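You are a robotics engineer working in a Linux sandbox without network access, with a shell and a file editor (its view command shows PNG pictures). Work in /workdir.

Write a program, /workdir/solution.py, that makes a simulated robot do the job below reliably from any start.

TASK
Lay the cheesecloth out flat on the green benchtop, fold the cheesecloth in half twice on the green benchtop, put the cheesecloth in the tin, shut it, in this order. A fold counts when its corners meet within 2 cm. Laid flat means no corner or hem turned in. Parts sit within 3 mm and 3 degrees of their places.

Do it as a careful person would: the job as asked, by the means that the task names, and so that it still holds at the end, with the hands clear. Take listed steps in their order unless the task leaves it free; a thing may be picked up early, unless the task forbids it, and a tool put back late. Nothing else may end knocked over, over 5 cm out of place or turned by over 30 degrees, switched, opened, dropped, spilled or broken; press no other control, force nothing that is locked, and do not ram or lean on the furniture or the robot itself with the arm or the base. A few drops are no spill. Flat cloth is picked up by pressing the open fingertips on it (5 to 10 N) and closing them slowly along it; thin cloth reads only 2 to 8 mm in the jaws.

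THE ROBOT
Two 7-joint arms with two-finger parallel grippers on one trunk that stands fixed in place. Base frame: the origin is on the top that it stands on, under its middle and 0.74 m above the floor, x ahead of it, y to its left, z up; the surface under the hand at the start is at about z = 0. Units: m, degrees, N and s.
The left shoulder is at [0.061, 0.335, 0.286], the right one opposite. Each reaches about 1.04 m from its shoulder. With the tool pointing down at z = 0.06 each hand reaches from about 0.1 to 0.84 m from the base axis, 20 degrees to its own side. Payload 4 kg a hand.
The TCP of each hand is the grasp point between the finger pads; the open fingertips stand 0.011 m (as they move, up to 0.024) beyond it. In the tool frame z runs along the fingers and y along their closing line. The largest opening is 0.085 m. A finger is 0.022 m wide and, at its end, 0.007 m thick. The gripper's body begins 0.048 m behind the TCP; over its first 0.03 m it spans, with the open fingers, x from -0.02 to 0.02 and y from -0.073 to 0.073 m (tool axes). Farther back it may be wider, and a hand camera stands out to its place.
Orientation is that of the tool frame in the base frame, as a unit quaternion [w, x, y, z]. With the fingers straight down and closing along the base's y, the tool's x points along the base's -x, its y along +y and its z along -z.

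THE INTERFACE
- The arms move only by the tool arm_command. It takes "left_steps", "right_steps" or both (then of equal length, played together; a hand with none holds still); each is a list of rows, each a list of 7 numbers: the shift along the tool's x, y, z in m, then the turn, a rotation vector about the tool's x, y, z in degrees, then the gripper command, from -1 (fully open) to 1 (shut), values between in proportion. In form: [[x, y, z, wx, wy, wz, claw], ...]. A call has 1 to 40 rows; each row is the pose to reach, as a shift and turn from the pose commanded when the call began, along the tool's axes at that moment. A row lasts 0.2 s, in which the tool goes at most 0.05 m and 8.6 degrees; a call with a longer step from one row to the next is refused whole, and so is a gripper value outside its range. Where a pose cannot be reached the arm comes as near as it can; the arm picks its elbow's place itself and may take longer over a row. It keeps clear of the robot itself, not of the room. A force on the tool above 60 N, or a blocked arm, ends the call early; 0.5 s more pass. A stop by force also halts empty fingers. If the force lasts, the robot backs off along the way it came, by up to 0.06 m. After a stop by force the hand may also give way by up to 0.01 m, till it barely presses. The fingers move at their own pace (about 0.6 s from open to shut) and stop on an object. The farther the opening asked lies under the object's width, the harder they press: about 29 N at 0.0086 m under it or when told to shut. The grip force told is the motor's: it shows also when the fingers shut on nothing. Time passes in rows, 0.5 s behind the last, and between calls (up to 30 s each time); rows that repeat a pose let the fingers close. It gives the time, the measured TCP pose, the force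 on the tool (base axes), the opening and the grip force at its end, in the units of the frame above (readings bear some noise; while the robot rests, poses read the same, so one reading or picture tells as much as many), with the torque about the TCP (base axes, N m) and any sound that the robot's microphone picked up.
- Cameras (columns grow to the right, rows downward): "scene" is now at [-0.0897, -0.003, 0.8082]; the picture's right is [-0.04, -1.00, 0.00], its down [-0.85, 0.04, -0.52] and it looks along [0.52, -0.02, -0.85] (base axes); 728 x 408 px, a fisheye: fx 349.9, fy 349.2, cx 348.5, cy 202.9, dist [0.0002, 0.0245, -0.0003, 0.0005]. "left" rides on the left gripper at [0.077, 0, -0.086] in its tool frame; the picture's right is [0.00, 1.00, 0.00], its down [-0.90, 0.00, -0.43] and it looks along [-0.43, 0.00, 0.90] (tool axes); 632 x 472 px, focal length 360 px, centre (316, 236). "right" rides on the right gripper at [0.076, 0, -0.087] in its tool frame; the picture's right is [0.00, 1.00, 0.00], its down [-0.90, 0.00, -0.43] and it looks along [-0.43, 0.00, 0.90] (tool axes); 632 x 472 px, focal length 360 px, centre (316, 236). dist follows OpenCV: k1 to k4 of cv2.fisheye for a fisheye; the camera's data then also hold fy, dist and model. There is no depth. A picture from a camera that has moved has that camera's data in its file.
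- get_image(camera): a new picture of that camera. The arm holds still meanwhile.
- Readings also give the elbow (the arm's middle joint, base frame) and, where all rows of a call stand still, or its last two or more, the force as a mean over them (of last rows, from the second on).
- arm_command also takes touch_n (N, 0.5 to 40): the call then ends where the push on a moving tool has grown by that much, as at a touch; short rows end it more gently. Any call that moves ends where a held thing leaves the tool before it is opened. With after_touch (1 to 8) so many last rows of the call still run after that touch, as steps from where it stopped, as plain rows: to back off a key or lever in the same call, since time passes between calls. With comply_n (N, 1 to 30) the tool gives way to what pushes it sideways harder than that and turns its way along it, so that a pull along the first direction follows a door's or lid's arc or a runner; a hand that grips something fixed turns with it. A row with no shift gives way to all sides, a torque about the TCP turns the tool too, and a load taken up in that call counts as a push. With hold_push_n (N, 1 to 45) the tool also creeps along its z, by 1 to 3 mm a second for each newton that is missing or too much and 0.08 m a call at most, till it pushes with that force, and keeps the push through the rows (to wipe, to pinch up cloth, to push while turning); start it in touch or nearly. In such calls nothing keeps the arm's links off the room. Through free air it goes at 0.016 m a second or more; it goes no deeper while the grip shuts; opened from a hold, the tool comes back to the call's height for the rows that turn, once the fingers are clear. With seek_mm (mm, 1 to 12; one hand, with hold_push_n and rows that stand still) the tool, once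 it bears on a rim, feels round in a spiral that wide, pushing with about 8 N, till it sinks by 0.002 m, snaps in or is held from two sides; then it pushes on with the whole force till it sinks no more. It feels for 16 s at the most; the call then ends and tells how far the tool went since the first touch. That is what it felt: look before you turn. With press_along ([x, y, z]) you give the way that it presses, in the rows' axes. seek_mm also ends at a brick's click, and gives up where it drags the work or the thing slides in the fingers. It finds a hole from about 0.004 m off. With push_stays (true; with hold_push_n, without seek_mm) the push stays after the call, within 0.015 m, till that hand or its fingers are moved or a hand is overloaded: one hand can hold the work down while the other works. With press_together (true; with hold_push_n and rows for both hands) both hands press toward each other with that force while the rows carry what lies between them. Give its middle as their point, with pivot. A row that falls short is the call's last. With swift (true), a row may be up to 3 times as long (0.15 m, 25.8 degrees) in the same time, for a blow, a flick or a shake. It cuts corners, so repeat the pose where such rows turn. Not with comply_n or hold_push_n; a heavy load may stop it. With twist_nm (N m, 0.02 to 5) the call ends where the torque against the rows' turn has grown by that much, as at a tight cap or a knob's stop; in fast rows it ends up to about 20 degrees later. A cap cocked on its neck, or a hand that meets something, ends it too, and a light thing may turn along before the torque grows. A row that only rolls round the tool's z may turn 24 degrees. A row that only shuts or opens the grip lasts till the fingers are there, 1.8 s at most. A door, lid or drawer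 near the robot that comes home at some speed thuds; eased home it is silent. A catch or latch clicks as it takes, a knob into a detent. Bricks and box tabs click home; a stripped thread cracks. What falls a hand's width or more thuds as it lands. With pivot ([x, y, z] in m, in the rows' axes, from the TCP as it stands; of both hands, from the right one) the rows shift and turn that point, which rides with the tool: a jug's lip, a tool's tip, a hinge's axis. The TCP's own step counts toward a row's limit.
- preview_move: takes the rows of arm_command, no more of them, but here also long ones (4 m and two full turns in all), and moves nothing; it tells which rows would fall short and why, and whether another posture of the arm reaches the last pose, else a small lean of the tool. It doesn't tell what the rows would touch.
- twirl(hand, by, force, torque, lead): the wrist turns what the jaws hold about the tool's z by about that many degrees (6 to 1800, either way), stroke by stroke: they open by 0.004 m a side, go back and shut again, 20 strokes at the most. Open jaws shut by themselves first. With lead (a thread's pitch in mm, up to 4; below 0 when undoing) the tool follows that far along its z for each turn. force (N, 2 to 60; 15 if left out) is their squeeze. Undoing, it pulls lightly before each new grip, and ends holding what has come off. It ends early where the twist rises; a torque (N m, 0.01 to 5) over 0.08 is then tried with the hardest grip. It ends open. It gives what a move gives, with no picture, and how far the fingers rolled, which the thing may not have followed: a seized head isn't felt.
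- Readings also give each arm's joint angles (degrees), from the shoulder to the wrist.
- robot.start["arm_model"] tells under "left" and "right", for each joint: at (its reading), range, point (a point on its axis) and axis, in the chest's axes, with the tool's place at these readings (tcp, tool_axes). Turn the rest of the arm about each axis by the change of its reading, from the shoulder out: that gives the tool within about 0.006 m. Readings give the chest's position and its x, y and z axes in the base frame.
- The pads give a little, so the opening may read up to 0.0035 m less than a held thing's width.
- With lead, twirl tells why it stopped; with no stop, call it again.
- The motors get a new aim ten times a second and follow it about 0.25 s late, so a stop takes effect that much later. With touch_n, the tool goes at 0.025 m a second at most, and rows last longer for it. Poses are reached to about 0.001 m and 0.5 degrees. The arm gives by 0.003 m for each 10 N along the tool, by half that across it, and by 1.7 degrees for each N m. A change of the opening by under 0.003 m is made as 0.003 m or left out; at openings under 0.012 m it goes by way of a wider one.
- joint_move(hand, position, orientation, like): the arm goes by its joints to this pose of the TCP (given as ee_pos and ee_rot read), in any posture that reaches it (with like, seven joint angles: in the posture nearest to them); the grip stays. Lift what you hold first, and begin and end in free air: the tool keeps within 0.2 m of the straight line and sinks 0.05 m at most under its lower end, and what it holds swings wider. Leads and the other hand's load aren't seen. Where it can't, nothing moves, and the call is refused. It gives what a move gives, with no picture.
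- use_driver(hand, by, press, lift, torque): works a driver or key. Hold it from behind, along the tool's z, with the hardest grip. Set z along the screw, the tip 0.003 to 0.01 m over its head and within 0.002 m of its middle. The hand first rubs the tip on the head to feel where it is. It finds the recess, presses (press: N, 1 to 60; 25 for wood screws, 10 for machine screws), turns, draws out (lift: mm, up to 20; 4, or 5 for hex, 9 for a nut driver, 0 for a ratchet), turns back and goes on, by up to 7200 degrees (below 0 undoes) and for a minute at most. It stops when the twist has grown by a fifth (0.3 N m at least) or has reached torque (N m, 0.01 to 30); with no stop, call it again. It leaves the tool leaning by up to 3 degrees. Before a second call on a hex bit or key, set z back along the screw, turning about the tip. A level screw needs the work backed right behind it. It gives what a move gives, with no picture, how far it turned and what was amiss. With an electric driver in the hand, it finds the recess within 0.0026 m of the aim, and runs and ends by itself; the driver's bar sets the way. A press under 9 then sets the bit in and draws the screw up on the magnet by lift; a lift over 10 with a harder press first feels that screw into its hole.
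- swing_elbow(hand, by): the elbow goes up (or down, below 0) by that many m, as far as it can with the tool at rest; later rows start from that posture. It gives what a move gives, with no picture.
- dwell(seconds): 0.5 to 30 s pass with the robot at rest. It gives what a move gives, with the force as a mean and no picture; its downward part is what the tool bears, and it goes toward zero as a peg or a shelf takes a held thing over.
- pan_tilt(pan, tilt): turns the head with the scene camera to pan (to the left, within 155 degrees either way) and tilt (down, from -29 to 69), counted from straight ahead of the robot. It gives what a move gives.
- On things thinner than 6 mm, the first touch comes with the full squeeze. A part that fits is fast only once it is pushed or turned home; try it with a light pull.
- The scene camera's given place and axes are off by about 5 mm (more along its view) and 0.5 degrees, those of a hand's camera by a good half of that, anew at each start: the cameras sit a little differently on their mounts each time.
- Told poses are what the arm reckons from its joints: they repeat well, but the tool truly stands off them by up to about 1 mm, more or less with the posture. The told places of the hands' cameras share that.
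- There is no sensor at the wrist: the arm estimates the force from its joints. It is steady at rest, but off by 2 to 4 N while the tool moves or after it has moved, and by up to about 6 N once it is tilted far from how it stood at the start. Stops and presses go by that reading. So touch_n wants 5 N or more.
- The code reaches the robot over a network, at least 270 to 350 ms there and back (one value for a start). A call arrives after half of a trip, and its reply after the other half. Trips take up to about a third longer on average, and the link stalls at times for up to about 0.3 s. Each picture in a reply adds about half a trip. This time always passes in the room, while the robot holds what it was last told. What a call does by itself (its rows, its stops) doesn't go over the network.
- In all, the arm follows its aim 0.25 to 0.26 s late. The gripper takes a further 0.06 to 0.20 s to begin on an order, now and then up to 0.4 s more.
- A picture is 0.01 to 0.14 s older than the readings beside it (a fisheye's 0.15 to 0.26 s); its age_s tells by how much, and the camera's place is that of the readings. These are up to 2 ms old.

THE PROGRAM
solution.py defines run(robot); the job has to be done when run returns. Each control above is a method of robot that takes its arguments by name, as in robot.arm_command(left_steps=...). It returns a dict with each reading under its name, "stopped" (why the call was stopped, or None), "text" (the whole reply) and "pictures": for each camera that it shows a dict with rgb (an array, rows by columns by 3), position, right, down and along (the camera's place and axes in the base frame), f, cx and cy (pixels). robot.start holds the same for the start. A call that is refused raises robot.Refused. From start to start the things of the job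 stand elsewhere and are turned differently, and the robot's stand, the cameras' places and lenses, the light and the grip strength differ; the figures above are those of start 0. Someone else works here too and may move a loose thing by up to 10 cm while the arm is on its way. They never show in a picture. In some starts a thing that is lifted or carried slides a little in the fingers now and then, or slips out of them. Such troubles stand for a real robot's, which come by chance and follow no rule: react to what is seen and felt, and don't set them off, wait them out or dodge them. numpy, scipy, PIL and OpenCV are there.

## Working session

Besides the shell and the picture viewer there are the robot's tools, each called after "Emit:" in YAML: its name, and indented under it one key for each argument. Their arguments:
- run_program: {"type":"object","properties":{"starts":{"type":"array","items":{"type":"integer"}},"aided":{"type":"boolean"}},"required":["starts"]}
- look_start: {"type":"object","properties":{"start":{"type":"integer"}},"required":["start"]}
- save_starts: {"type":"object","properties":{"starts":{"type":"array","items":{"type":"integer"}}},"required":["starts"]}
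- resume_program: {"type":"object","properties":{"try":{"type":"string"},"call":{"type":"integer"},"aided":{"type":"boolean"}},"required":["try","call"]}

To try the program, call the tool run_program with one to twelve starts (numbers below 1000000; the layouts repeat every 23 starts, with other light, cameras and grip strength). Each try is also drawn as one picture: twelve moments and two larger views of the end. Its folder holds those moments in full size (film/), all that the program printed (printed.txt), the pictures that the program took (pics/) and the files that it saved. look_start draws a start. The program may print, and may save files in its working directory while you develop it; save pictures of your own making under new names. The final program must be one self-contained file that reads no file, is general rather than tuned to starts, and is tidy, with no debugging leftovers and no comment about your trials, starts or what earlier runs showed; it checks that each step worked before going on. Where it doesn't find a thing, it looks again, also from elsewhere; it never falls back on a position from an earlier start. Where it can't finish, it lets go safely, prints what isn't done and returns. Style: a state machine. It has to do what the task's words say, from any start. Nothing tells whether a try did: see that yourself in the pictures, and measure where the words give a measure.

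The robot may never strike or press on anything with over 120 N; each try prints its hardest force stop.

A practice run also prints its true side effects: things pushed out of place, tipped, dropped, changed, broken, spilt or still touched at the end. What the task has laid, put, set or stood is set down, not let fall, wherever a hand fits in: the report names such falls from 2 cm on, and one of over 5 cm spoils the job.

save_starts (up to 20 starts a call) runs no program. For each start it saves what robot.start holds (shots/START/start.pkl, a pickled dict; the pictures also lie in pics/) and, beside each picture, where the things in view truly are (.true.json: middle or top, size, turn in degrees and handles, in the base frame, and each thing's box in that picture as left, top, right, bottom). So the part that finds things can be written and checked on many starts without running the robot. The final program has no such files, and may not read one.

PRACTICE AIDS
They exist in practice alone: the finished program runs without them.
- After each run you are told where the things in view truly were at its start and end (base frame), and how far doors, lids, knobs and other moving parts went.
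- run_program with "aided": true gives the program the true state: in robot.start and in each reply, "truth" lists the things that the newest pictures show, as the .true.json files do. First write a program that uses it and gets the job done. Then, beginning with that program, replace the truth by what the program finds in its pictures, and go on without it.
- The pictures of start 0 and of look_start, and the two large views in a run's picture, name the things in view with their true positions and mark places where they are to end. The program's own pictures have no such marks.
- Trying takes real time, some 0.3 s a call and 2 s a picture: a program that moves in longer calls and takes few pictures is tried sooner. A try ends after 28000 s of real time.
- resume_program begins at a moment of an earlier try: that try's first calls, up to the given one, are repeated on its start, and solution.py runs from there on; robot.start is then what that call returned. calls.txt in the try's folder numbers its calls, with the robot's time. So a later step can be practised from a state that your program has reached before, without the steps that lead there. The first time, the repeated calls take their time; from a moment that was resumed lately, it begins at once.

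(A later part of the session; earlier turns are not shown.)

```bash
cd /workdir; ls; ls src dev; cat src/1_base.py
```

```text
dev
pics
runs
shots
solution.py
src
start0
dev:
a6.py
cam.py
crop.py
e1.py
e10.py
e11.py
e12.py
e13.py
e14.py
e15.py
e2.py
e3.py
e4.py
e5.py
e6.py
e7.py
e8.py
e9.py
mont.py
t1.py
xlib.py
ylib.py

src:
1_base.py
2_see.py
"""Lay the cheesecloth flat, fold it in half twice, put it in the tin and shut the tin.

The job is a state machine (class Job). Every state looks, acts, looks again and names the
next state from what it saw. Lengths are in metres and angles in degrees, in the base frame.
"""
import itertools
import math
import re
from dataclasses import dataclass, replace

import cv2
import numpy as np
from scipy.optimize import least_squares
from scipy.spatial.transform import Rotation

# The things
CLOTH = 0.35
TIN, TIN_RIM, TIN_FLOOR = 0.244, 0.045, 0.004
LID, LID_PLATE, LID_PLUG = 0.248, 0.011, 0.008
KNOB = 0.036

# The robot
HANDS = ("left", "right")
SIDE = {"left": 1.0, "right": -1.0}
SHOULDER = {hand: np.array([0.06, 0.33 * SIDE[hand], 0.286]) for hand in HANDS}
UPPER_ARM, FOREARM, HAND_LENGTH = 0.421, 0.314, 0.333
FINGERTIP = 0.024
WIDE = 0.085
CAMERA_MOUNT = np.array([0.077, 0.0, -0.086])
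CAMERA_LEAN = 12.5
FINGER_ROW = 0.595
# Balls that cover a hand (tool axes, from the fingertips) and the fixed posts: x, y, z, radius
HAND_BALLS = np.array([[0, 0.04, -0.08, 0.03], [0, -0.04, -0.08, 0.03], [0, 0, -0.14, 0.045],
                       [0.08, 0, -0.115, 0.03], [0, 0, -0.23, 0.05], [0, 0, -0.33, 0.055]])
POST_BALLS = np.array([[-0.11 * z, 0, z, 0.06] for z in np.arange(0, 0.7, 0.04)]
                      + [[*SHOULDER[hand][:2], z, 0.055] for hand in HANDS for z in np.arange(0, 0.33, 0.04)])


class Setback(Exception):
    """A step did not go as planned; the job looks again and carries on."""


class Stuck(Exception):
    """The job cannot be finished."""


# ---------------------------------------------------------------- plane geometry

def length(v):
    return float(np.linalg.norm(v))


def unit(v):
    return np.asarray(v, float) / (length(v) + 1e-12)


def heading(v):
    return math.degrees(math.atan2(v[1], v[0]))


def direction(angle):
    return np.array([math.cos(math.radians(angle)), math.sin(math.radians(angle))])


def leftward(v):
    return np.array([-v[1], v[0]])


def wrap(angle, period=360.0):
    return (angle + period / 2) % period - period / 2


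def ramp(value, good, bad):
    """0 at or beyond the good value, 1 at the bad one, and more past it."""
    return max(0.0, (value - good) / (bad - good))


def square(centre, yaw, size):
    return np.array([centre + direction(yaw + 45 + 90 * k) * size / math.sqrt(2) for k in range(4)])


def sides(polygon):
    return zip(polygon, np.roll(polygon, -1, axis=0))


def depth_inside(polygon, points):
    """How far the points lie inside a convex anticlockwise polygon; below 0 outside it."""
    return np.min([(np.asarray(points) - a) @ leftward(unit(b - a)) for a, b in sides(polygon)], axis=0)


def clearance(first, second):
    """The gap between two convex anticlockwise polygons; below 0 where they overlap."""
    return max(-((other - a) @ leftward(unit(b - a))).max()
               for one, other in ((first, second), (second, first)) for a, b in sides(one))


def anticlockwise(polygon):
    polygon = np.asarray(polygon, float)
    return polygon if cv2.contourArea(polygon.astype(np.float32), True) > 0 else polygon[::-1]


def bounding_rectangle(points):
    return anticlockwise(cv2.boxPoints(cv2.minAreaRect((np.asarray(points) * 1000).astype(np.float32))) / 1000)


@dataclass
class Box:
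    """The tin or the lid: a square, with the height and the slope of its top."""
    centre: np.ndarray
    yaw: float
    size: float
    z: float
    slope: tuple = (0.0, 0.0)

    def outline(self, margin=0.0):
        return square(self.centre, self.yaw, self.size + 2 * margin)

    def tilt(self):
        return math.degrees(math.atan(length(self.slope)))


# ---------------------------------------------------------------- poses and reach

@dataclass
class Pose:
    """Where the shut fingertips are, how the hand is turned, and how wide it is open.

    The fingers close across yaw and the camera looks toward it. The wrist leans toward
    the lean vector, by its length in degrees.
    """
    xy: np.ndarray
    z: float
    yaw: float
    gap: float
    lean: tuple = (0.0, 0.0)

    def but(self, **changes):
        return replace(self, **changes)

    def shifted(self, by, **changes):
        return replace(self, xy=self.xy + by, **changes)

    def axes(self):
        cos, sin = direction(self.yaw)
        tip_over = cv2.Rodrigues(np.radians([-self.lean[1], self.lean[0], 0.0]))[0]
        return tip_over @ np.array([[-cos, -sin, 0], [-sin, cos, 0], [0, 0, -1]])

    def tip(self):
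        return np.array([*self.xy, self.z])

    def tcp(self):
        return self.tip() - FINGERTIP * self.axes()[:, 2]

    def wrist(self):
        return self.tip() - HAND_LENGTH * self.axes()[:, 2]

    def balls(self):
        return np.column_stack([self.tip() + HAND_BALLS[:, :3] @ self.axes().T, HAND_BALLS[:, 3]])


def between(start, end, share, pivot=None):
    """The pose at that share of the way: on a line, or on an arc round the pivot."""
    def mix(a, b):
        return np.asarray(a, float) * (1 - share) + np.asarray(b, float) * share
    xy = mix(start.xy, end.xy)
    if pivot is not None:
        a, b = start.xy - pivot, end.xy - pivot
        xy = pivot + mix(length(a), length(b)) * direction(mix(heading(a), heading(b)))
    return Pose(xy, float(mix(start.z, end.z)), float(mix(start.yaw, end.yaw)), end.gap, mix(start.lean, end.lean))


def easiest_yaw(hand, xy):
    """The yaw that puts the last joint in the middle of its range."""
    return heading(xy - SHOULDER[hand][:2]) - 180


def yaw_choices(hand, xy, yaw, period):
    """All yaws within the last joint's range that equal this one up to the period."""
    middle = easiest_yaw(hand, xy)
    first = middle - 170 + (yaw - middle + 170) % period
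    return list(np.arange(first, middle + 170, period))


def elbow_of(hand, wrist):
    """Where the elbow is when it stands as high as it can."""
    reach = wrist - SHOULDER[hand]
    span, radius = length(reach), length(reach[:2])
    cos = (UPPER_ARM ** 2 + span ** 2 - FOREARM ** 2) / (2 * UPPER_ARM * span)
    pitch = math.atan2(reach[2], radius) + math.acos(max(-1.0, min(1.0, cos)))
    return SHOULDER[hand] + UPPER_ARM * np.array([*(unit(reach[:2]) * math.cos(pitch)), math.sin(pitch)])


def limb_balls(*joints):
    return np.array([[*point, 0.05] for a, b in zip(joints, joints[1:]) for point in np.linspace(a, b, 10)])


def ball_gap(first, second):
    apart = np.linalg.norm(first[:, None, :3] - second[None, :, :3], axis=2)
    return float((apart - first[:, None, 3] - second[None, :, 3]).min())


def strain(hand, pose):
    """How hard a pose is for the arm: 0 is easy, and over 1 is out of reach."""
    wrist = pose.wrist()
    reach = wrist - SHOULDER[hand]
    bend = math.degrees(math.acos(np.clip(unit(wrist - elbow_of(hand, wrist)) @ unit(pose.tip() - wrist), -1, 1)))
    roll = abs(pose.yaw - easiest_yaw(hand, wrist[:2]))
    return max(ramp(length(reach), 0.275, 0.25), ramp(length(reach), 0.68, 0.725), ramp(length(reach[:2]), 0.22, 0.12),
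               ramp(bend, 104, 115), ramp(roll, 135, 166), ramp(ball_gap(pose.balls(), POST_BALLS), 0.055, 0.02))


def crowding(poses):
    """How near the two arms come to each other: 0 is well apart, and over 1 too near."""
    arms = [np.vstack([pose.balls(), limb_balls(elbow_of(hand, pose.wrist()), pose.wrist())])
            for hand, pose in poses.items()]
    return ramp(ball_gap(*arms), 0.08, 0.035) if len(arms) == 2 else 0.0


def eased(hand, pose, level_fingers=True):
    """The pose, leaned as far as helps the arm, and its cost. Level fingers keep equal height."""
    best = strain(hand, pose), pose
    way = direction(pose.yaw) if level_fingers else unit(pose.xy - SHOULDER[hand][:2])
    for angle in (5, -5, 10, -10, 15, -15, 20, -20):
        if best[0] <= abs(angle) * 0.015:
            break
        leaned = pose.but(lean=np.add(pose.lean, way * angle))
        cost = strain(hand, leaned) + abs(angle) * 0.015
        if cost < best[0]:
            best = cost, leaned
    return best


def viewpoint(hand, target, height, yaw=0.0, period=30.0):
    """The easiest pose from which the hand's camera looks straight down on the target, and its cost."""
    options = []
    for choice, lower in itertools.product(yaw_choices(hand, target, yaw, period), (0.0, 0.05, 0.1)):
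        pose = Pose(np.zeros(2), 0.0, choice, WIDE, direction(choice) * CAMERA_LEAN)
        camera = pose.tcp() + pose.axes() @ CAMERA_MOUNT
        pose = pose.but(xy=target - camera[:2], z=height - lower - camera[2])
        options.append((strain(hand, pose) + 6 * lower + abs(choice - easiest_yaw(hand, target)) / 1000, pose))
    return min(options, key=lambda option: option[0])


def rest_pose(hand):
    xy = SHOULDER[hand][:2] + 0.36 * direction(65 * SIDE[hand])
    return Pose(xy, 0.25, easiest_yaw(hand, xy) - 40 * SIDE[hand], WIDE)


# ---------------------------------------------------------------- motion

@dataclass
class Leg:
    """One stretch of a move: where the hands go, how far a row takes them, and its fewest rows."""
    poses: dict
    step: float = 0.04
    rows: int = 1
    arc: bool = False


class Arms:
    """Moves the hands and keeps their newest readings."""

    def __init__(self, robot):
        self.robot = robot
        self.gap = {hand: WIDE for hand in HANDS}
        self.take(robot.start)

    def take(self, reading):
        self.reading = reading
        self.pose = {hand: self.measured(hand) for hand in HANDS}

    def frame(self, hand):
        w, x, y, z = self.reading[hand + "_ee_rot"]
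        return np.array(self.reading[hand + "_ee_pos"]), Rotation.from_quat([x, y, z, w]).as_matrix()

    def measured(self, hand):
        tcp, axes = self.frame(hand)
        tip = tcp + FINGERTIP * axes[:, 2]
        lean = unit(-axes[:2, 2]) * math.degrees(math.acos(min(1.0, -axes[2, 2])))
        upright = cv2.Rodrigues(np.radians([lean[1], -lean[0], 0.0]))[0] @ axes
        expected = easiest_yaw(hand, tip[:2]) - SIDE[hand] * self.reading[hand + "_joint angles"][6]
        yaw = expected + wrap(heading(-upright[:2, 0]) - expected)
        return Pose(tip[:2], tip[2], yaw, self.gap[hand], lean)

    def opening(self, hand):
        return self.reading[hand + "_opening"]

    def balls(self, hand):
        pose = self.pose[hand]
        return np.vstack([pose.balls(), limb_balls(SHOULDER[hand], self.reading[hand + "_elbow"], pose.wrist())])

    def all(self, hands=HANDS, **changes):
        return {hand: self.pose[hand].but(**changes) for hand in hands}

    def send(self, path, **options):
        """Play up to 40 rows of poses in one call; returns why it stopped, if it did."""
        steps = {}
        for hand in path[0]:
            tcp, axes = self.frame(hand)
            steps[hand + "_steps"] = [
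                [*map(float, axes.T @ (row[hand].tcp() - tcp)),
                 *map(float, Rotation.from_matrix(axes.T @ row[hand].axes()).as_rotvec(degrees=True)),
                 1 - 2 * min(row[hand].gap, WIDE) / WIDE] for row in path]
        reading = self.robot.arm_command(**steps, **options)
        last = re.search(r"row (\d+)", reading["stopped"] or "")
        done = min(int(last.group(1)), len(path)) if last else len(path)
        self.gap.update({hand: pose.gap for hand, pose in path[done - 1].items()})
        self.take(reading)
        return done, reading["stopped"]

    def rows(self, legs):
        """The legs cut into rows, each with the number of its leg."""
        now = {hand: self.pose[hand] for leg in legs for hand in leg.poses}
        path = []
        for number, leg in enumerate(legs):
            goal = {**now, **leg.poses}
            pivot = {hand: SHOULDER[hand][:2] if leg.arc else None for hand in now}
            count = leg.rows
            for hand in leg.poses:
                way = [between(now[hand], goal[hand], k / 6, pivot[hand]).tcp() for k in range(7)]
                turn = abs(goal[hand].yaw - now[hand].yaw) + length(np.subtract(goal[hand].lean, now[hand].lean))
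                far = 6 * np.linalg.norm(np.diff(way, axis=0), axis=1).max()
                count = max(count, math.ceil(far / leg.step - 0.05), math.ceil(turn / 8))
            path += [(number, {hand: between(now[hand], goal[hand], k / count, pivot[hand]) for hand in now})
                     for k in range(1, count + 1)]
            now = goal
        return path

    def move(self, *legs, touch=None, watch=False, within=0.02):
        """Follow the legs. Returns False where a touch, or with watch a lost load, ended it early."""
        legs = [leg if isinstance(leg, Leg) else Leg(leg) for leg in legs]
        goal = {hand: pose for leg in legs for hand, pose in leg.poses.items()}
        path, hitches = self.rows(legs), 0
        while path:
            done, stopped = self.send([row for _, row in path[:40]], **({"touch_n": touch} if touch else {}))
            lost = bool(stopped) and "left the tool" in stopped
            if stopped and (watch if lost else touch):
                return False
            hitches += bool(stopped)
            if hitches > 3 or (stopped and not lost):
                raise Setback("a move was stopped: " + stopped)
            number, row = path[done - 1]
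            path = path[done:]
            if stopped or (path and any(length(row[hand].tip() - self.pose[hand].tip()) > 0.004 for hand in row)):
                hitches += not stopped
                legs = legs[path[0][0] if path else number:]
                path = self.rows(legs)
        for hand, pose in goal.items():
            if length(pose.tip() - self.pose[hand].tip()) > within or abs(pose.yaw - self.pose[hand].yaw) > 10:
                raise Setback(f"the {hand} hand fell short of its pose")
        return True

    def travel(self, poses, height=0.13, **options):
        """Go up, across and down to these poses."""
        up = {hand: self.pose[hand].but(z=max(self.pose[hand].z, height)) for hand in poses}
        over = {hand: pose.but(z=max(pose.z, height)) for hand, pose in poses.items()}
        return self.move(up, Leg(over, step=0.045, arc=True), poses, **options)

    def lift(self, hands, by):
        """Straight up; this also takes the give of a press out of the arms."""
        self.move({hand: self.pose[hand].but(z=self.pose[hand].z + by) for hand in hands}, within=1.0)

    def raise_elbows(self):
        for hand in HANDS:
            if elbow_of(hand, self.pose[hand].wrist())[2] - self.reading[hand + "_elbow"][2] > 0.02:
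                try:
                    self.take(self.robot.swing_elbow(hand=hand, by=0.3))
                except self.robot.Refused:
                    pass
```

```bash
cd /workdir; cat src/2_see.py; cat dev/t1.py
```

```text
# ---------------------------------------------------------------- pictures

def disc(radius):
    size = 2 * int(round(radius)) + 1
    return cv2.getStructuringElement(cv2.MORPH_ELLIPSE, (size, size))


def morph(mask, operation, radius):
    return cv2.morphologyEx(mask.astype(np.uint8), operation, disc(radius)).astype(bool)


def largest_contour(mask):
    contours = cv2.findContours(mask.astype(np.uint8), cv2.RETR_EXTERNAL, cv2.CHAIN_APPROX_NONE)[0]
    return max(contours, key=cv2.contourArea)[:, 0] if contours else None


class Colours:
    """What each pixel shows, from its log(G/R), log(G/B) and log(R) relative to the benchtop's."""

    def __init__(self, values, valid):
        self.values, self.valid = values, valid
        self.not_red, self.not_blue, self.light = np.moveaxis(values, -1, 0)
        self.green = valid & (self.not_red > -0.15) & (self.not_blue > -0.14)
        self.blue = valid & ~self.green & (self.not_blue - 0.6 * self.not_red < -0.11) & (self.not_red > -0.34)
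        self.warm = valid & ~self.blue & (self.not_red < -0.17)
        self.pale = self.warm & (self.light > 0.25)


class Grid:
    """A square raster on a level plane."""

    def __init__(self, centre, reach, step):
        self.step, self.origin = step, np.asarray(centre) - reach
        ticks = np.arange(0, 2 * reach, step)
        self.points = np.stack(np.meshgrid(ticks, ticks), axis=-1) + self.origin

    def world(self, cells):
        return self.origin + np.asarray(cells, float) * self.step

    def cells(self, points):
        return np.round((np.asarray(points) - self.origin) / self.step).astype(np.int32)

    def fill(self, polygon):
        mask = np.zeros(self.points.shape[:2], np.uint8)
        return cv2.fillPoly(mask, [self.cells(polygon)], 1).astype(bool)


class View:
    """One picture, with its camera's pose and the parts of the robot that may hide things."""

    def __init__(self, picture, bench_colour, robot_balls, on_hand):
        self.lens, self.robot_balls = picture, robot_balls
        self.told_position = np.array(picture["position"], float)
        self.told_axes = np.array([picture[name] for name in ("right", "down", "along")], float).T
        self.correct(np.zeros(6))
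        red, green, blue = np.moveaxis(np.log(cv2.GaussianBlur(np.float32(picture["rgb"]), (0, 0), 0.7) + 3), -1, 0)
        values = np.stack([green - red, green - blue, red], axis=-1)
        valid = np.ones(red.shape, bool)
        if on_hand:
            valid[int(FINGER_ROW * len(valid)):] = False
        self.bench_colour = self.find_bench_colour(values[valid][::5], bench_colour)
        self.colours = Colours(np.float32(values - self.bench_colour), valid)

    @staticmethod
    def find_bench_colour(samples, known):
        if known is None:
            lit = samples[samples[:, 2] > math.log(35)]
            greenness = lit[:, 0] + lit[:, 1]
            known = np.median(lit[greenness >= np.percentile(greenness, 90)], axis=0)
        alike = np.abs(samples[:, :2] - known[:2]).max(axis=1) < 0.07
        return np.median(samples[alike], axis=0) if alike.mean() > 0.05 else known

    def correct(self, error):
        """Allow for the way that the camera sits on its mount: a shift and a turn in its own axes."""
        self.position = self.told_position + self.told_axes @ error[:3]
        self.axes = self.told_axes @ Rotation.from_rotvec(error[3:]).as_matrix()

    def pixels(self, points, z):
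        lens = self.lens
        x, y, depth = np.moveaxis((np.insert(points, 2, z, axis=-1) - self.position) @ self.axes, -1, 0)
        if lens.get("model") == "fisheye":
            radius = np.hypot(x, y) + 1e-9
            angle = np.arctan2(radius, depth)
            scale = angle * (1 + sum(k * angle ** (2 * n + 2) for n, k in enumerate(lens["dist"]))) / radius
        else:
            scale = 1 / np.maximum(depth, 1e-3)
        return np.stack([lens["cx"] + lens["f"] * x * scale, lens["cy"] + lens.get("fy", lens["f"]) * y * scale], -1)

    def on_plane(self, pixels, z, slope=(0.0, 0.0), through=(0.0, 0.0)):
        """Where the rays of a hand camera's pixels meet a plane."""
        lens = self.lens
        rays = np.insert((pixels - [lens["cx"], lens["cy"]]) / lens["f"], 2, 1.0, axis=-1) @ self.axes.T
        normal = np.array([-slope[0], -slope[1], 1.0])
        reach = (np.array([*through, z]) - self.position) @ normal / (rays @ normal)
        return self.position[:2] + rays[..., :2] * reach[..., None]

    def shadow(self, point, z):
        """Where the line of sight through a point meets the level z, and how much it magnifies."""
        scale = (self.position[2] - z) / (self.position[2] - point[2])
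        return self.position[:2] + (point[:2] - self.position[:2]) * scale, scale

    def cover(self, box, margin):
        """The part of the benchtop that a box hides."""
        base = box.outline(margin)
        top = [self.shadow(np.array([*corner, box.z]), 0.0)[0] for corner in base]
        return cv2.convexHull(np.vstack([base, top]).astype(np.float32))[:, 0]

    def sample(self, points, z):
        where = self.pixels(points, z).astype(np.float32)
        valid = cv2.remap(self.colours.valid.astype(np.float32), where, None, cv2.INTER_LINEAR) > 0.99
        return Colours(cv2.remap(self.colours.values, where, None, cv2.INTER_LINEAR), valid)

    def from_above(self, grid, z):
        """The picture as seen from straight above, without what the robot hides."""
        seen = self.sample(grid.points, z)
        hidden = np.zeros(seen.valid.shape, np.uint8)
        for ball in self.robot_balls[self.robot_balls[:, 2] < self.position[2] - 0.12]:
            centre, scale = self.shadow(ball, z)
            radius = (1.15 * ball[3] + 0.005) * scale / grid.step
            cv2.circle(hidden, tuple(map(int, grid.cells(centre))), int(radius), 1, -1)
        return Colours(seen.values, seen.valid & (hidden == 0))


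def mount_error(views, boxes):
    """How a hand camera sits on its mount, found by matching the benchtop between its pictures."""
    grid = Grid(np.mean([view.position[:2] for view in views], axis=0), 0.42, 0.0015)
    patch, play = 24, 9
    marks, usable = [], []
    for view in views:
        seen = view.from_above(grid, 0.0)
        bench = morph(morph(seen.green, cv2.MORPH_CLOSE, 7), cv2.MORPH_ERODE, 4) & seen.valid
        for box in boxes:
            bench &= ~grid.fill(view.cover(box, 0.02))
        usable.append(cv2.erode(bench.astype(np.uint8), np.ones((2 * patch + 1,) * 2, np.uint8), borderValue=0))
        stains = cv2.GaussianBlur(np.ascontiguousarray(seen.not_red), (0, 0), 1.0)
        marks.append(stains - cv2.GaussianBlur(stains, (0, 0), 8))
    matches = []
    for i, j in itertools.combinations(range(len(views)), 2):
        pairs, edge = [], patch + play
        for row, column in itertools.product(range(edge, len(grid.points) - edge, 16), repeat=2):
            if usable[i][row, column] and usable[j][row, column]:
                fit = cv2.matchTemplate(marks[j][row - edge:row + edge + 1, column - edge:column + edge + 1],
                                        marks[i][row - patch:row + patch + 1, column - patch:column + patch + 1],
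                                        cv2.TM_CCOEFF_NORMED)
                _, best, _, (x, y) = cv2.minMaxLoc(fit)
                if best > 0.7 and 0 < x < 2 * play and 0 < y < 2 * play:
                    fine = [(a - b) / (2 * (a + b - 2 * best) - 1e-9)
                            for a, b in ((fit[y, x - 1], fit[y, x + 1]), (fit[y - 1, x], fit[y + 1, x]))]
                    pairs.append([[column, row], [column + x - play + fine[0], row + y - play + fine[1]]])
        if pairs:
            places = grid.world(pairs)
            matches.append((i, j, views[i].pixels(places[:, 0], 0.0), views[j].pixels(places[:, 1], 0.0)))
    usual = np.array([0.003] * 3 + [0.005] * 3)

    def misfit(scaled):
        for view in views:
            view.correct(scaled * usual)
        apart = [(views[i].on_plane(a, 0.0) - views[j].on_plane(b, 0.0)).ravel() / 0.001 for i, j, a, b in matches]
        return np.concatenate(apart + [scaled])

    return least_squares(misfit, np.zeros(6), loss="soft_l1").x * usual


# ---------------------------------------------------------------- finding the bench, the tin and the lid

def find_bench(view):
    grid = Grid((0.3, 0.0), 1.1, 0.004)
    green = morph(view.from_above(grid, 0.0).green, cv2.MORPH_OPEN, 4)
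    _, labels, stats, _ = cv2.connectedComponentsWithStats(green.astype(np.uint8))
    large = np.flatnonzero(stats[:, cv2.CC_STAT_AREA] * grid.step ** 2 > 0.01)
    cells = np.argwhere(np.isin(labels, large) & green)[:, ::-1]
    return bounding_rectangle(grid.world(cells)) if len(cells) * grid.step ** 2 > 0.2 else None


def refine_bench(bench, views):
    """Move each side of the benchtop's outline onto the edge that the hand camera sees."""
    lines, across = [], np.arange(-0.04, 0.04, 0.001)
    for a, b in sides(bench):
        out, shares, offsets = -leftward(unit(b - a)), [], []
        along = np.linspace(0.03, 0.97, 120)
        for view in views:
            seen = view.sample((a + np.outer(along, b - a))[:, None] + across[:, None] * out, 0.0)
            floor = ~seen.green & ~seen.blue & ~seen.pale
            clean = seen.valid.all(axis=1) & seen.green[:, :8].all(axis=1) & (floor[:, -8:].mean(axis=1) > 0.7)
            shares += list(along[clean])
            offsets += list(across[0] + 0.001 * seen.green[clean].sum(axis=1))
        start = slope = 0.0
        if len(offsets) >= 15:
            start, slope = least_squares(lambda p: np.append(p[0] + p[1] * np.array(shares) - offsets, p[1] * 0.1),
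                                         [np.median(offsets), 0.0], loss="cauchy", f_scale=0.002).x
        lines.append((a + start * out, b + (start + slope) * out))
    return np.array([crossing(lines[k - 1], lines[k]) for k in range(4)])


def crossing(first, second):
    (a, b), (c, d) = first, second
    return a + (b - a) * np.linalg.solve(np.column_stack([b - a, c - d]), c - a)[0]


def search_box(view, is_lid, near, reach, z):
    """The best place for the lid or the tin within reach of a point, or None where nothing fits."""
    size = LID if is_lid else TIN
    grid = Grid(near, reach + 0.22, 0.004)
    seen = view.from_above(grid, z)
    own = seen.blue if is_lid else seen.pale
    inside = np.float32(own) - seen.green - (seen.pale if is_lid else seen.blue)
    outside = np.float32(seen.green) - own
    stamp, best = Grid((0.0, 0.0), 0.202, 0.004), (0.0, None)
    allowed = np.linalg.norm(grid.points - near, axis=-1) < reach
    for yaw in np.arange(0, 90, 5.0):
        body = np.float32(stamp.fill(square(np.zeros(2), yaw, size)))
        ring = stamp.fill(square(np.zeros(2), yaw, size + 0.04)) - body
        score = cv2.filter2D(inside, -1, body / body.sum()) + 0.6 * cv2.filter2D(outside, -1, ring / ring.sum())
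        _, top, _, cell = cv2.minMaxLoc(score * allowed)
        if top > best[0]:
            best = top, Box(grid.world(cell), yaw, size, z)
    return best[1] if best[0] > 0.5 else None


def fit_box(view, guess, is_lid):
    """Fit the rim of the tin, or the lid's plate with its height and slope, to a close picture."""
    colours = view.colours
    own = morph(colours.blue if is_lid else colours.valid & ~colours.green & ~colours.blue, cv2.MORPH_OPEN, 2)
    other = morph(colours.valid & ~own if is_lid else colours.green, cv2.MORPH_OPEN, 2)
    border = (own & morph(other, cv2.MORPH_DILATE, 1)) | (other & morph(own, cv2.MORPH_DILATE, 1))
    pixels = np.argwhere(border)[:, ::-1].astype(float)

    def box_of(p):
        return replace(guess, centre=p[:2], yaw=math.degrees(p[2]), z=p[3], slope=p[4:6])

    def local(p, chosen):
        box = box_of(p)
        places = view.on_plane(chosen, box.z, box.slope, box.centre) - box.centre
        ahead = direction(box.yaw)
        return np.column_stack([places @ way * math.hypot(1, way @ box.slope) for way in (ahead, leftward(ahead))])

    def misfit(p, chosen):
        freedom = np.array([0.02, 0.02, 0.02]) if is_lid else np.array([20.0, 20.0, 20.0])
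        return np.append(np.abs(local(p, chosen)).max(axis=1) - guess.size / 2, (p[3:] - [guess.z, 0, 0]) * freedom)

    p = np.array([*guess.centre, math.radians(guess.yaw), guess.z, 0.0, 0.0])
    for band in (0.03, 0.012, 0.004, 0.003):
        place = np.abs(local(p, pixels))
        chosen = pixels[(np.abs(place.max(axis=1) - guess.size / 2) < band) & (place.min(axis=1) < 0.105)]
        if len(chosen) < 150:
            return None
        p = least_squares(misfit, p, args=(chosen,), loss="soft_l1", f_scale=band / 5, x_scale="jac").x
    place = local(p, chosen)
    on_each_axis = [np.sum(np.abs(place[:, k]) > np.abs(place[:, 1 - k])) for k in (0, 1)]
    return box_of(p) if min(on_each_axis) > 60 else None


# ---------------------------------------------------------------- finding the cloth

@dataclass
class Tip:
    """A point of the cloth's outline that may be a corner."""
    xy: np.ndarray
    inward: float
    opening: float
    arc: float
    merit: float


class Cloth:
    """The cloth's silhouette in one picture."""

    def __init__(self, grid, seen, contour):
        self.grid, self.seen = grid, seen
        points = anticlockwise(grid.world(contour))
        self.mask = grid.fill(points)
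        self.area = cv2.contourArea(points.astype(np.float32))
        self.centre = grid.points[self.mask].mean(axis=0)
        self.whole = not (morph(self.mask, cv2.MORPH_DILATE, 3) & ~seen.valid).any()
        run = np.append(0, np.cumsum([length(b - a) for a, b in sides(points)]))
        even = np.arange(0, run[-1], 0.002)
        points = np.column_stack([np.interp(even, run[:-1], points[:, k], period=run[-1]) for k in (0, 1)])
        self.outline = (np.roll(points, 1, axis=0) + points + np.roll(points, -1, axis=0)) / 3
        self.girth = 0.002 * len(self.outline)

    def angles(self, span):
        """At each point of the outline, the heading of the stretch ahead and the inner angle."""
        ahead, behind = (np.roll(self.outline, shift, axis=0) - self.outline for shift in (-span, span))
        forward = np.degrees(np.arctan2(ahead[:, 1], ahead[:, 0]))
        return forward, (np.degrees(np.arctan2(behind[:, 1], behind[:, 0])) - forward) % 360

    def tips(self):
        """The points where the outline juts out; sharp right angles have the most merit."""
        (_, fine), (forward, middle), (_, coarse) = (self.angles(span) for span in (4, 12, 24))
        blend, found = (fine + middle) / 2, []
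        for k in np.flatnonzero(middle < 150):
            if blend[k] <= blend.take(range(k - 8, k + 9), mode="wrap").min():
                merit = 1 - ramp(fine[k], 110, 175) - abs(middle[k] - 92) / 120 - abs(coarse[k] - 90) / 150
                found.append(Tip(self.outline[k], forward[k] + middle[k] / 2, middle[k], 0.002 * k, merit))
        return sorted(found, key=lambda tip: -tip.merit)

    def corners(self):
        """The corners of the four-sided figure that fits the outline, from the hems next to them."""
        corners = bounding_rectangle(self.outline)
        for band in (0.03, 0.012):
            hems = []
            for a, b in sides(corners):
                ahead = unit(b - a)
                along, across = (self.outline - a) @ ahead, (self.outline - a) @ leftward(ahead)
                near = (np.abs(across) < band) & (along > 0.012) & (along < length(b - a) - 0.012)
                hems.append([self.line(near & (np.abs(along - end) < 0.1), (a, b)) for end in (0, length(b - a))])
            corners = np.array([crossing(hems[k - 1][1], hems[k][0]) for k in range(4)])
        return corners

    def line(self, chosen, otherwise):
        if chosen.sum() < 15:
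            return otherwise
        fit = cv2.fitLine(np.float32(self.outline[chosen] * 1000), cv2.DIST_HUBER, 0, 0.01, 0.01)[:, 0]
        return fit[2:] / 1000, fit[2:] / 1000 + fit[:2]

    def blunting(self, corners):
        """How much of each corner is missing."""
        return np.array([np.linalg.norm(self.outline - corner, axis=1).min() for corner in corners])

    def waviness(self, corners):
        """How far the outline strays from the four-sided figure."""
        return float(np.abs(depth_inside(corners, self.outline)).max())

    def creases(self, margin):
        """Where the cloth shades itself, more than the margin inside its outline."""
        light = cv2.GaussianBlur(np.ascontiguousarray(self.seen.light), (0, 0), 1.2)
        shade = cv2.morphologyEx(light, cv2.MORPH_BLACKHAT, disc(10))
        return self.grid.points[(shade > 0.13) & morph(self.mask, cv2.MORPH_ERODE, margin / self.grid.step)]


def find_cloth(view, grid, bench, boxes, z=0.002):
    """The largest pale thing on the benchtop that is none of the boxes."""
    seen = view.from_above(grid, z)
    cell = 0.001 / grid.step
    free = morph(grid.fill(bench), cv2.MORPH_DILATE, 4 * cell) | (seen.light > 0.4)
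    free &= depth_inside(bench, grid.points) > -0.12
    for box in boxes:
        free &= ~grid.fill(view.cover(box, 0.005))
    core = morph(seen.pale & free, cv2.MORPH_OPEN, 2)
    near_core = morph(core, cv2.MORPH_CLOSE, 10 * cell) | morph(core, cv2.MORPH_DILATE, 2 * cell)
    contour = largest_contour(near_core & seen.warm & free & (grid.fill(bench) | seen.pale))
    if contour is None or cv2.contourArea(contour) * grid.step ** 2 < 0.003:
        return None
    return Cloth(grid, seen, contour)
import sys, pickle, json, time
exec(open('/workdir/src/1_base.py').read()+open('/workdir/src/2_see.py').read())
class R: pass
for i in list(range(26))+[46]:
    r=R(); r.start=pickle.load(open(f'/workdir/shots/{i}/start.pkl','rb')); A=Arms(r); t0=time.time()
    t={a['name']:a for a in json.load(open(f'/workdir/shots/{i}/pics/000_scene.true.json'))['things']}
    v=View(r.start['pictures']['scene'],None,np.vstack([POST_BALLS,A.balls('left'),A.balls('right')]),False)
    b=find_bench(v); tin=search_box(v,False,b.mean(0),0.65,0.025); lid=search_box(v,True,b.mean(0),0.65,LID_PLATE)
    c=find_cloth(v,Grid(b.mean(0),0.7,0.002),b,[replace(tin,z=TIN_RIM,size=0.27),lid],0.01)
    e=lambda x,n:(np.round((x.centre-t[n]['centre'][:2])*1000).astype(int).tolist(), int(wrap(getattr(x,'yaw',0)-t[n].get('yaw',0),90)))
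    print(i,np.round(b.mean(0)-t['green benchtop']['top'][:2],3),[round(length(q-p),2) for p,q in sides(b)][:2],e(tin,'tin'),e(lid,'blue tin lid'),e(c,'cheesecloth')[0],round(time.time()-t0,1))
```

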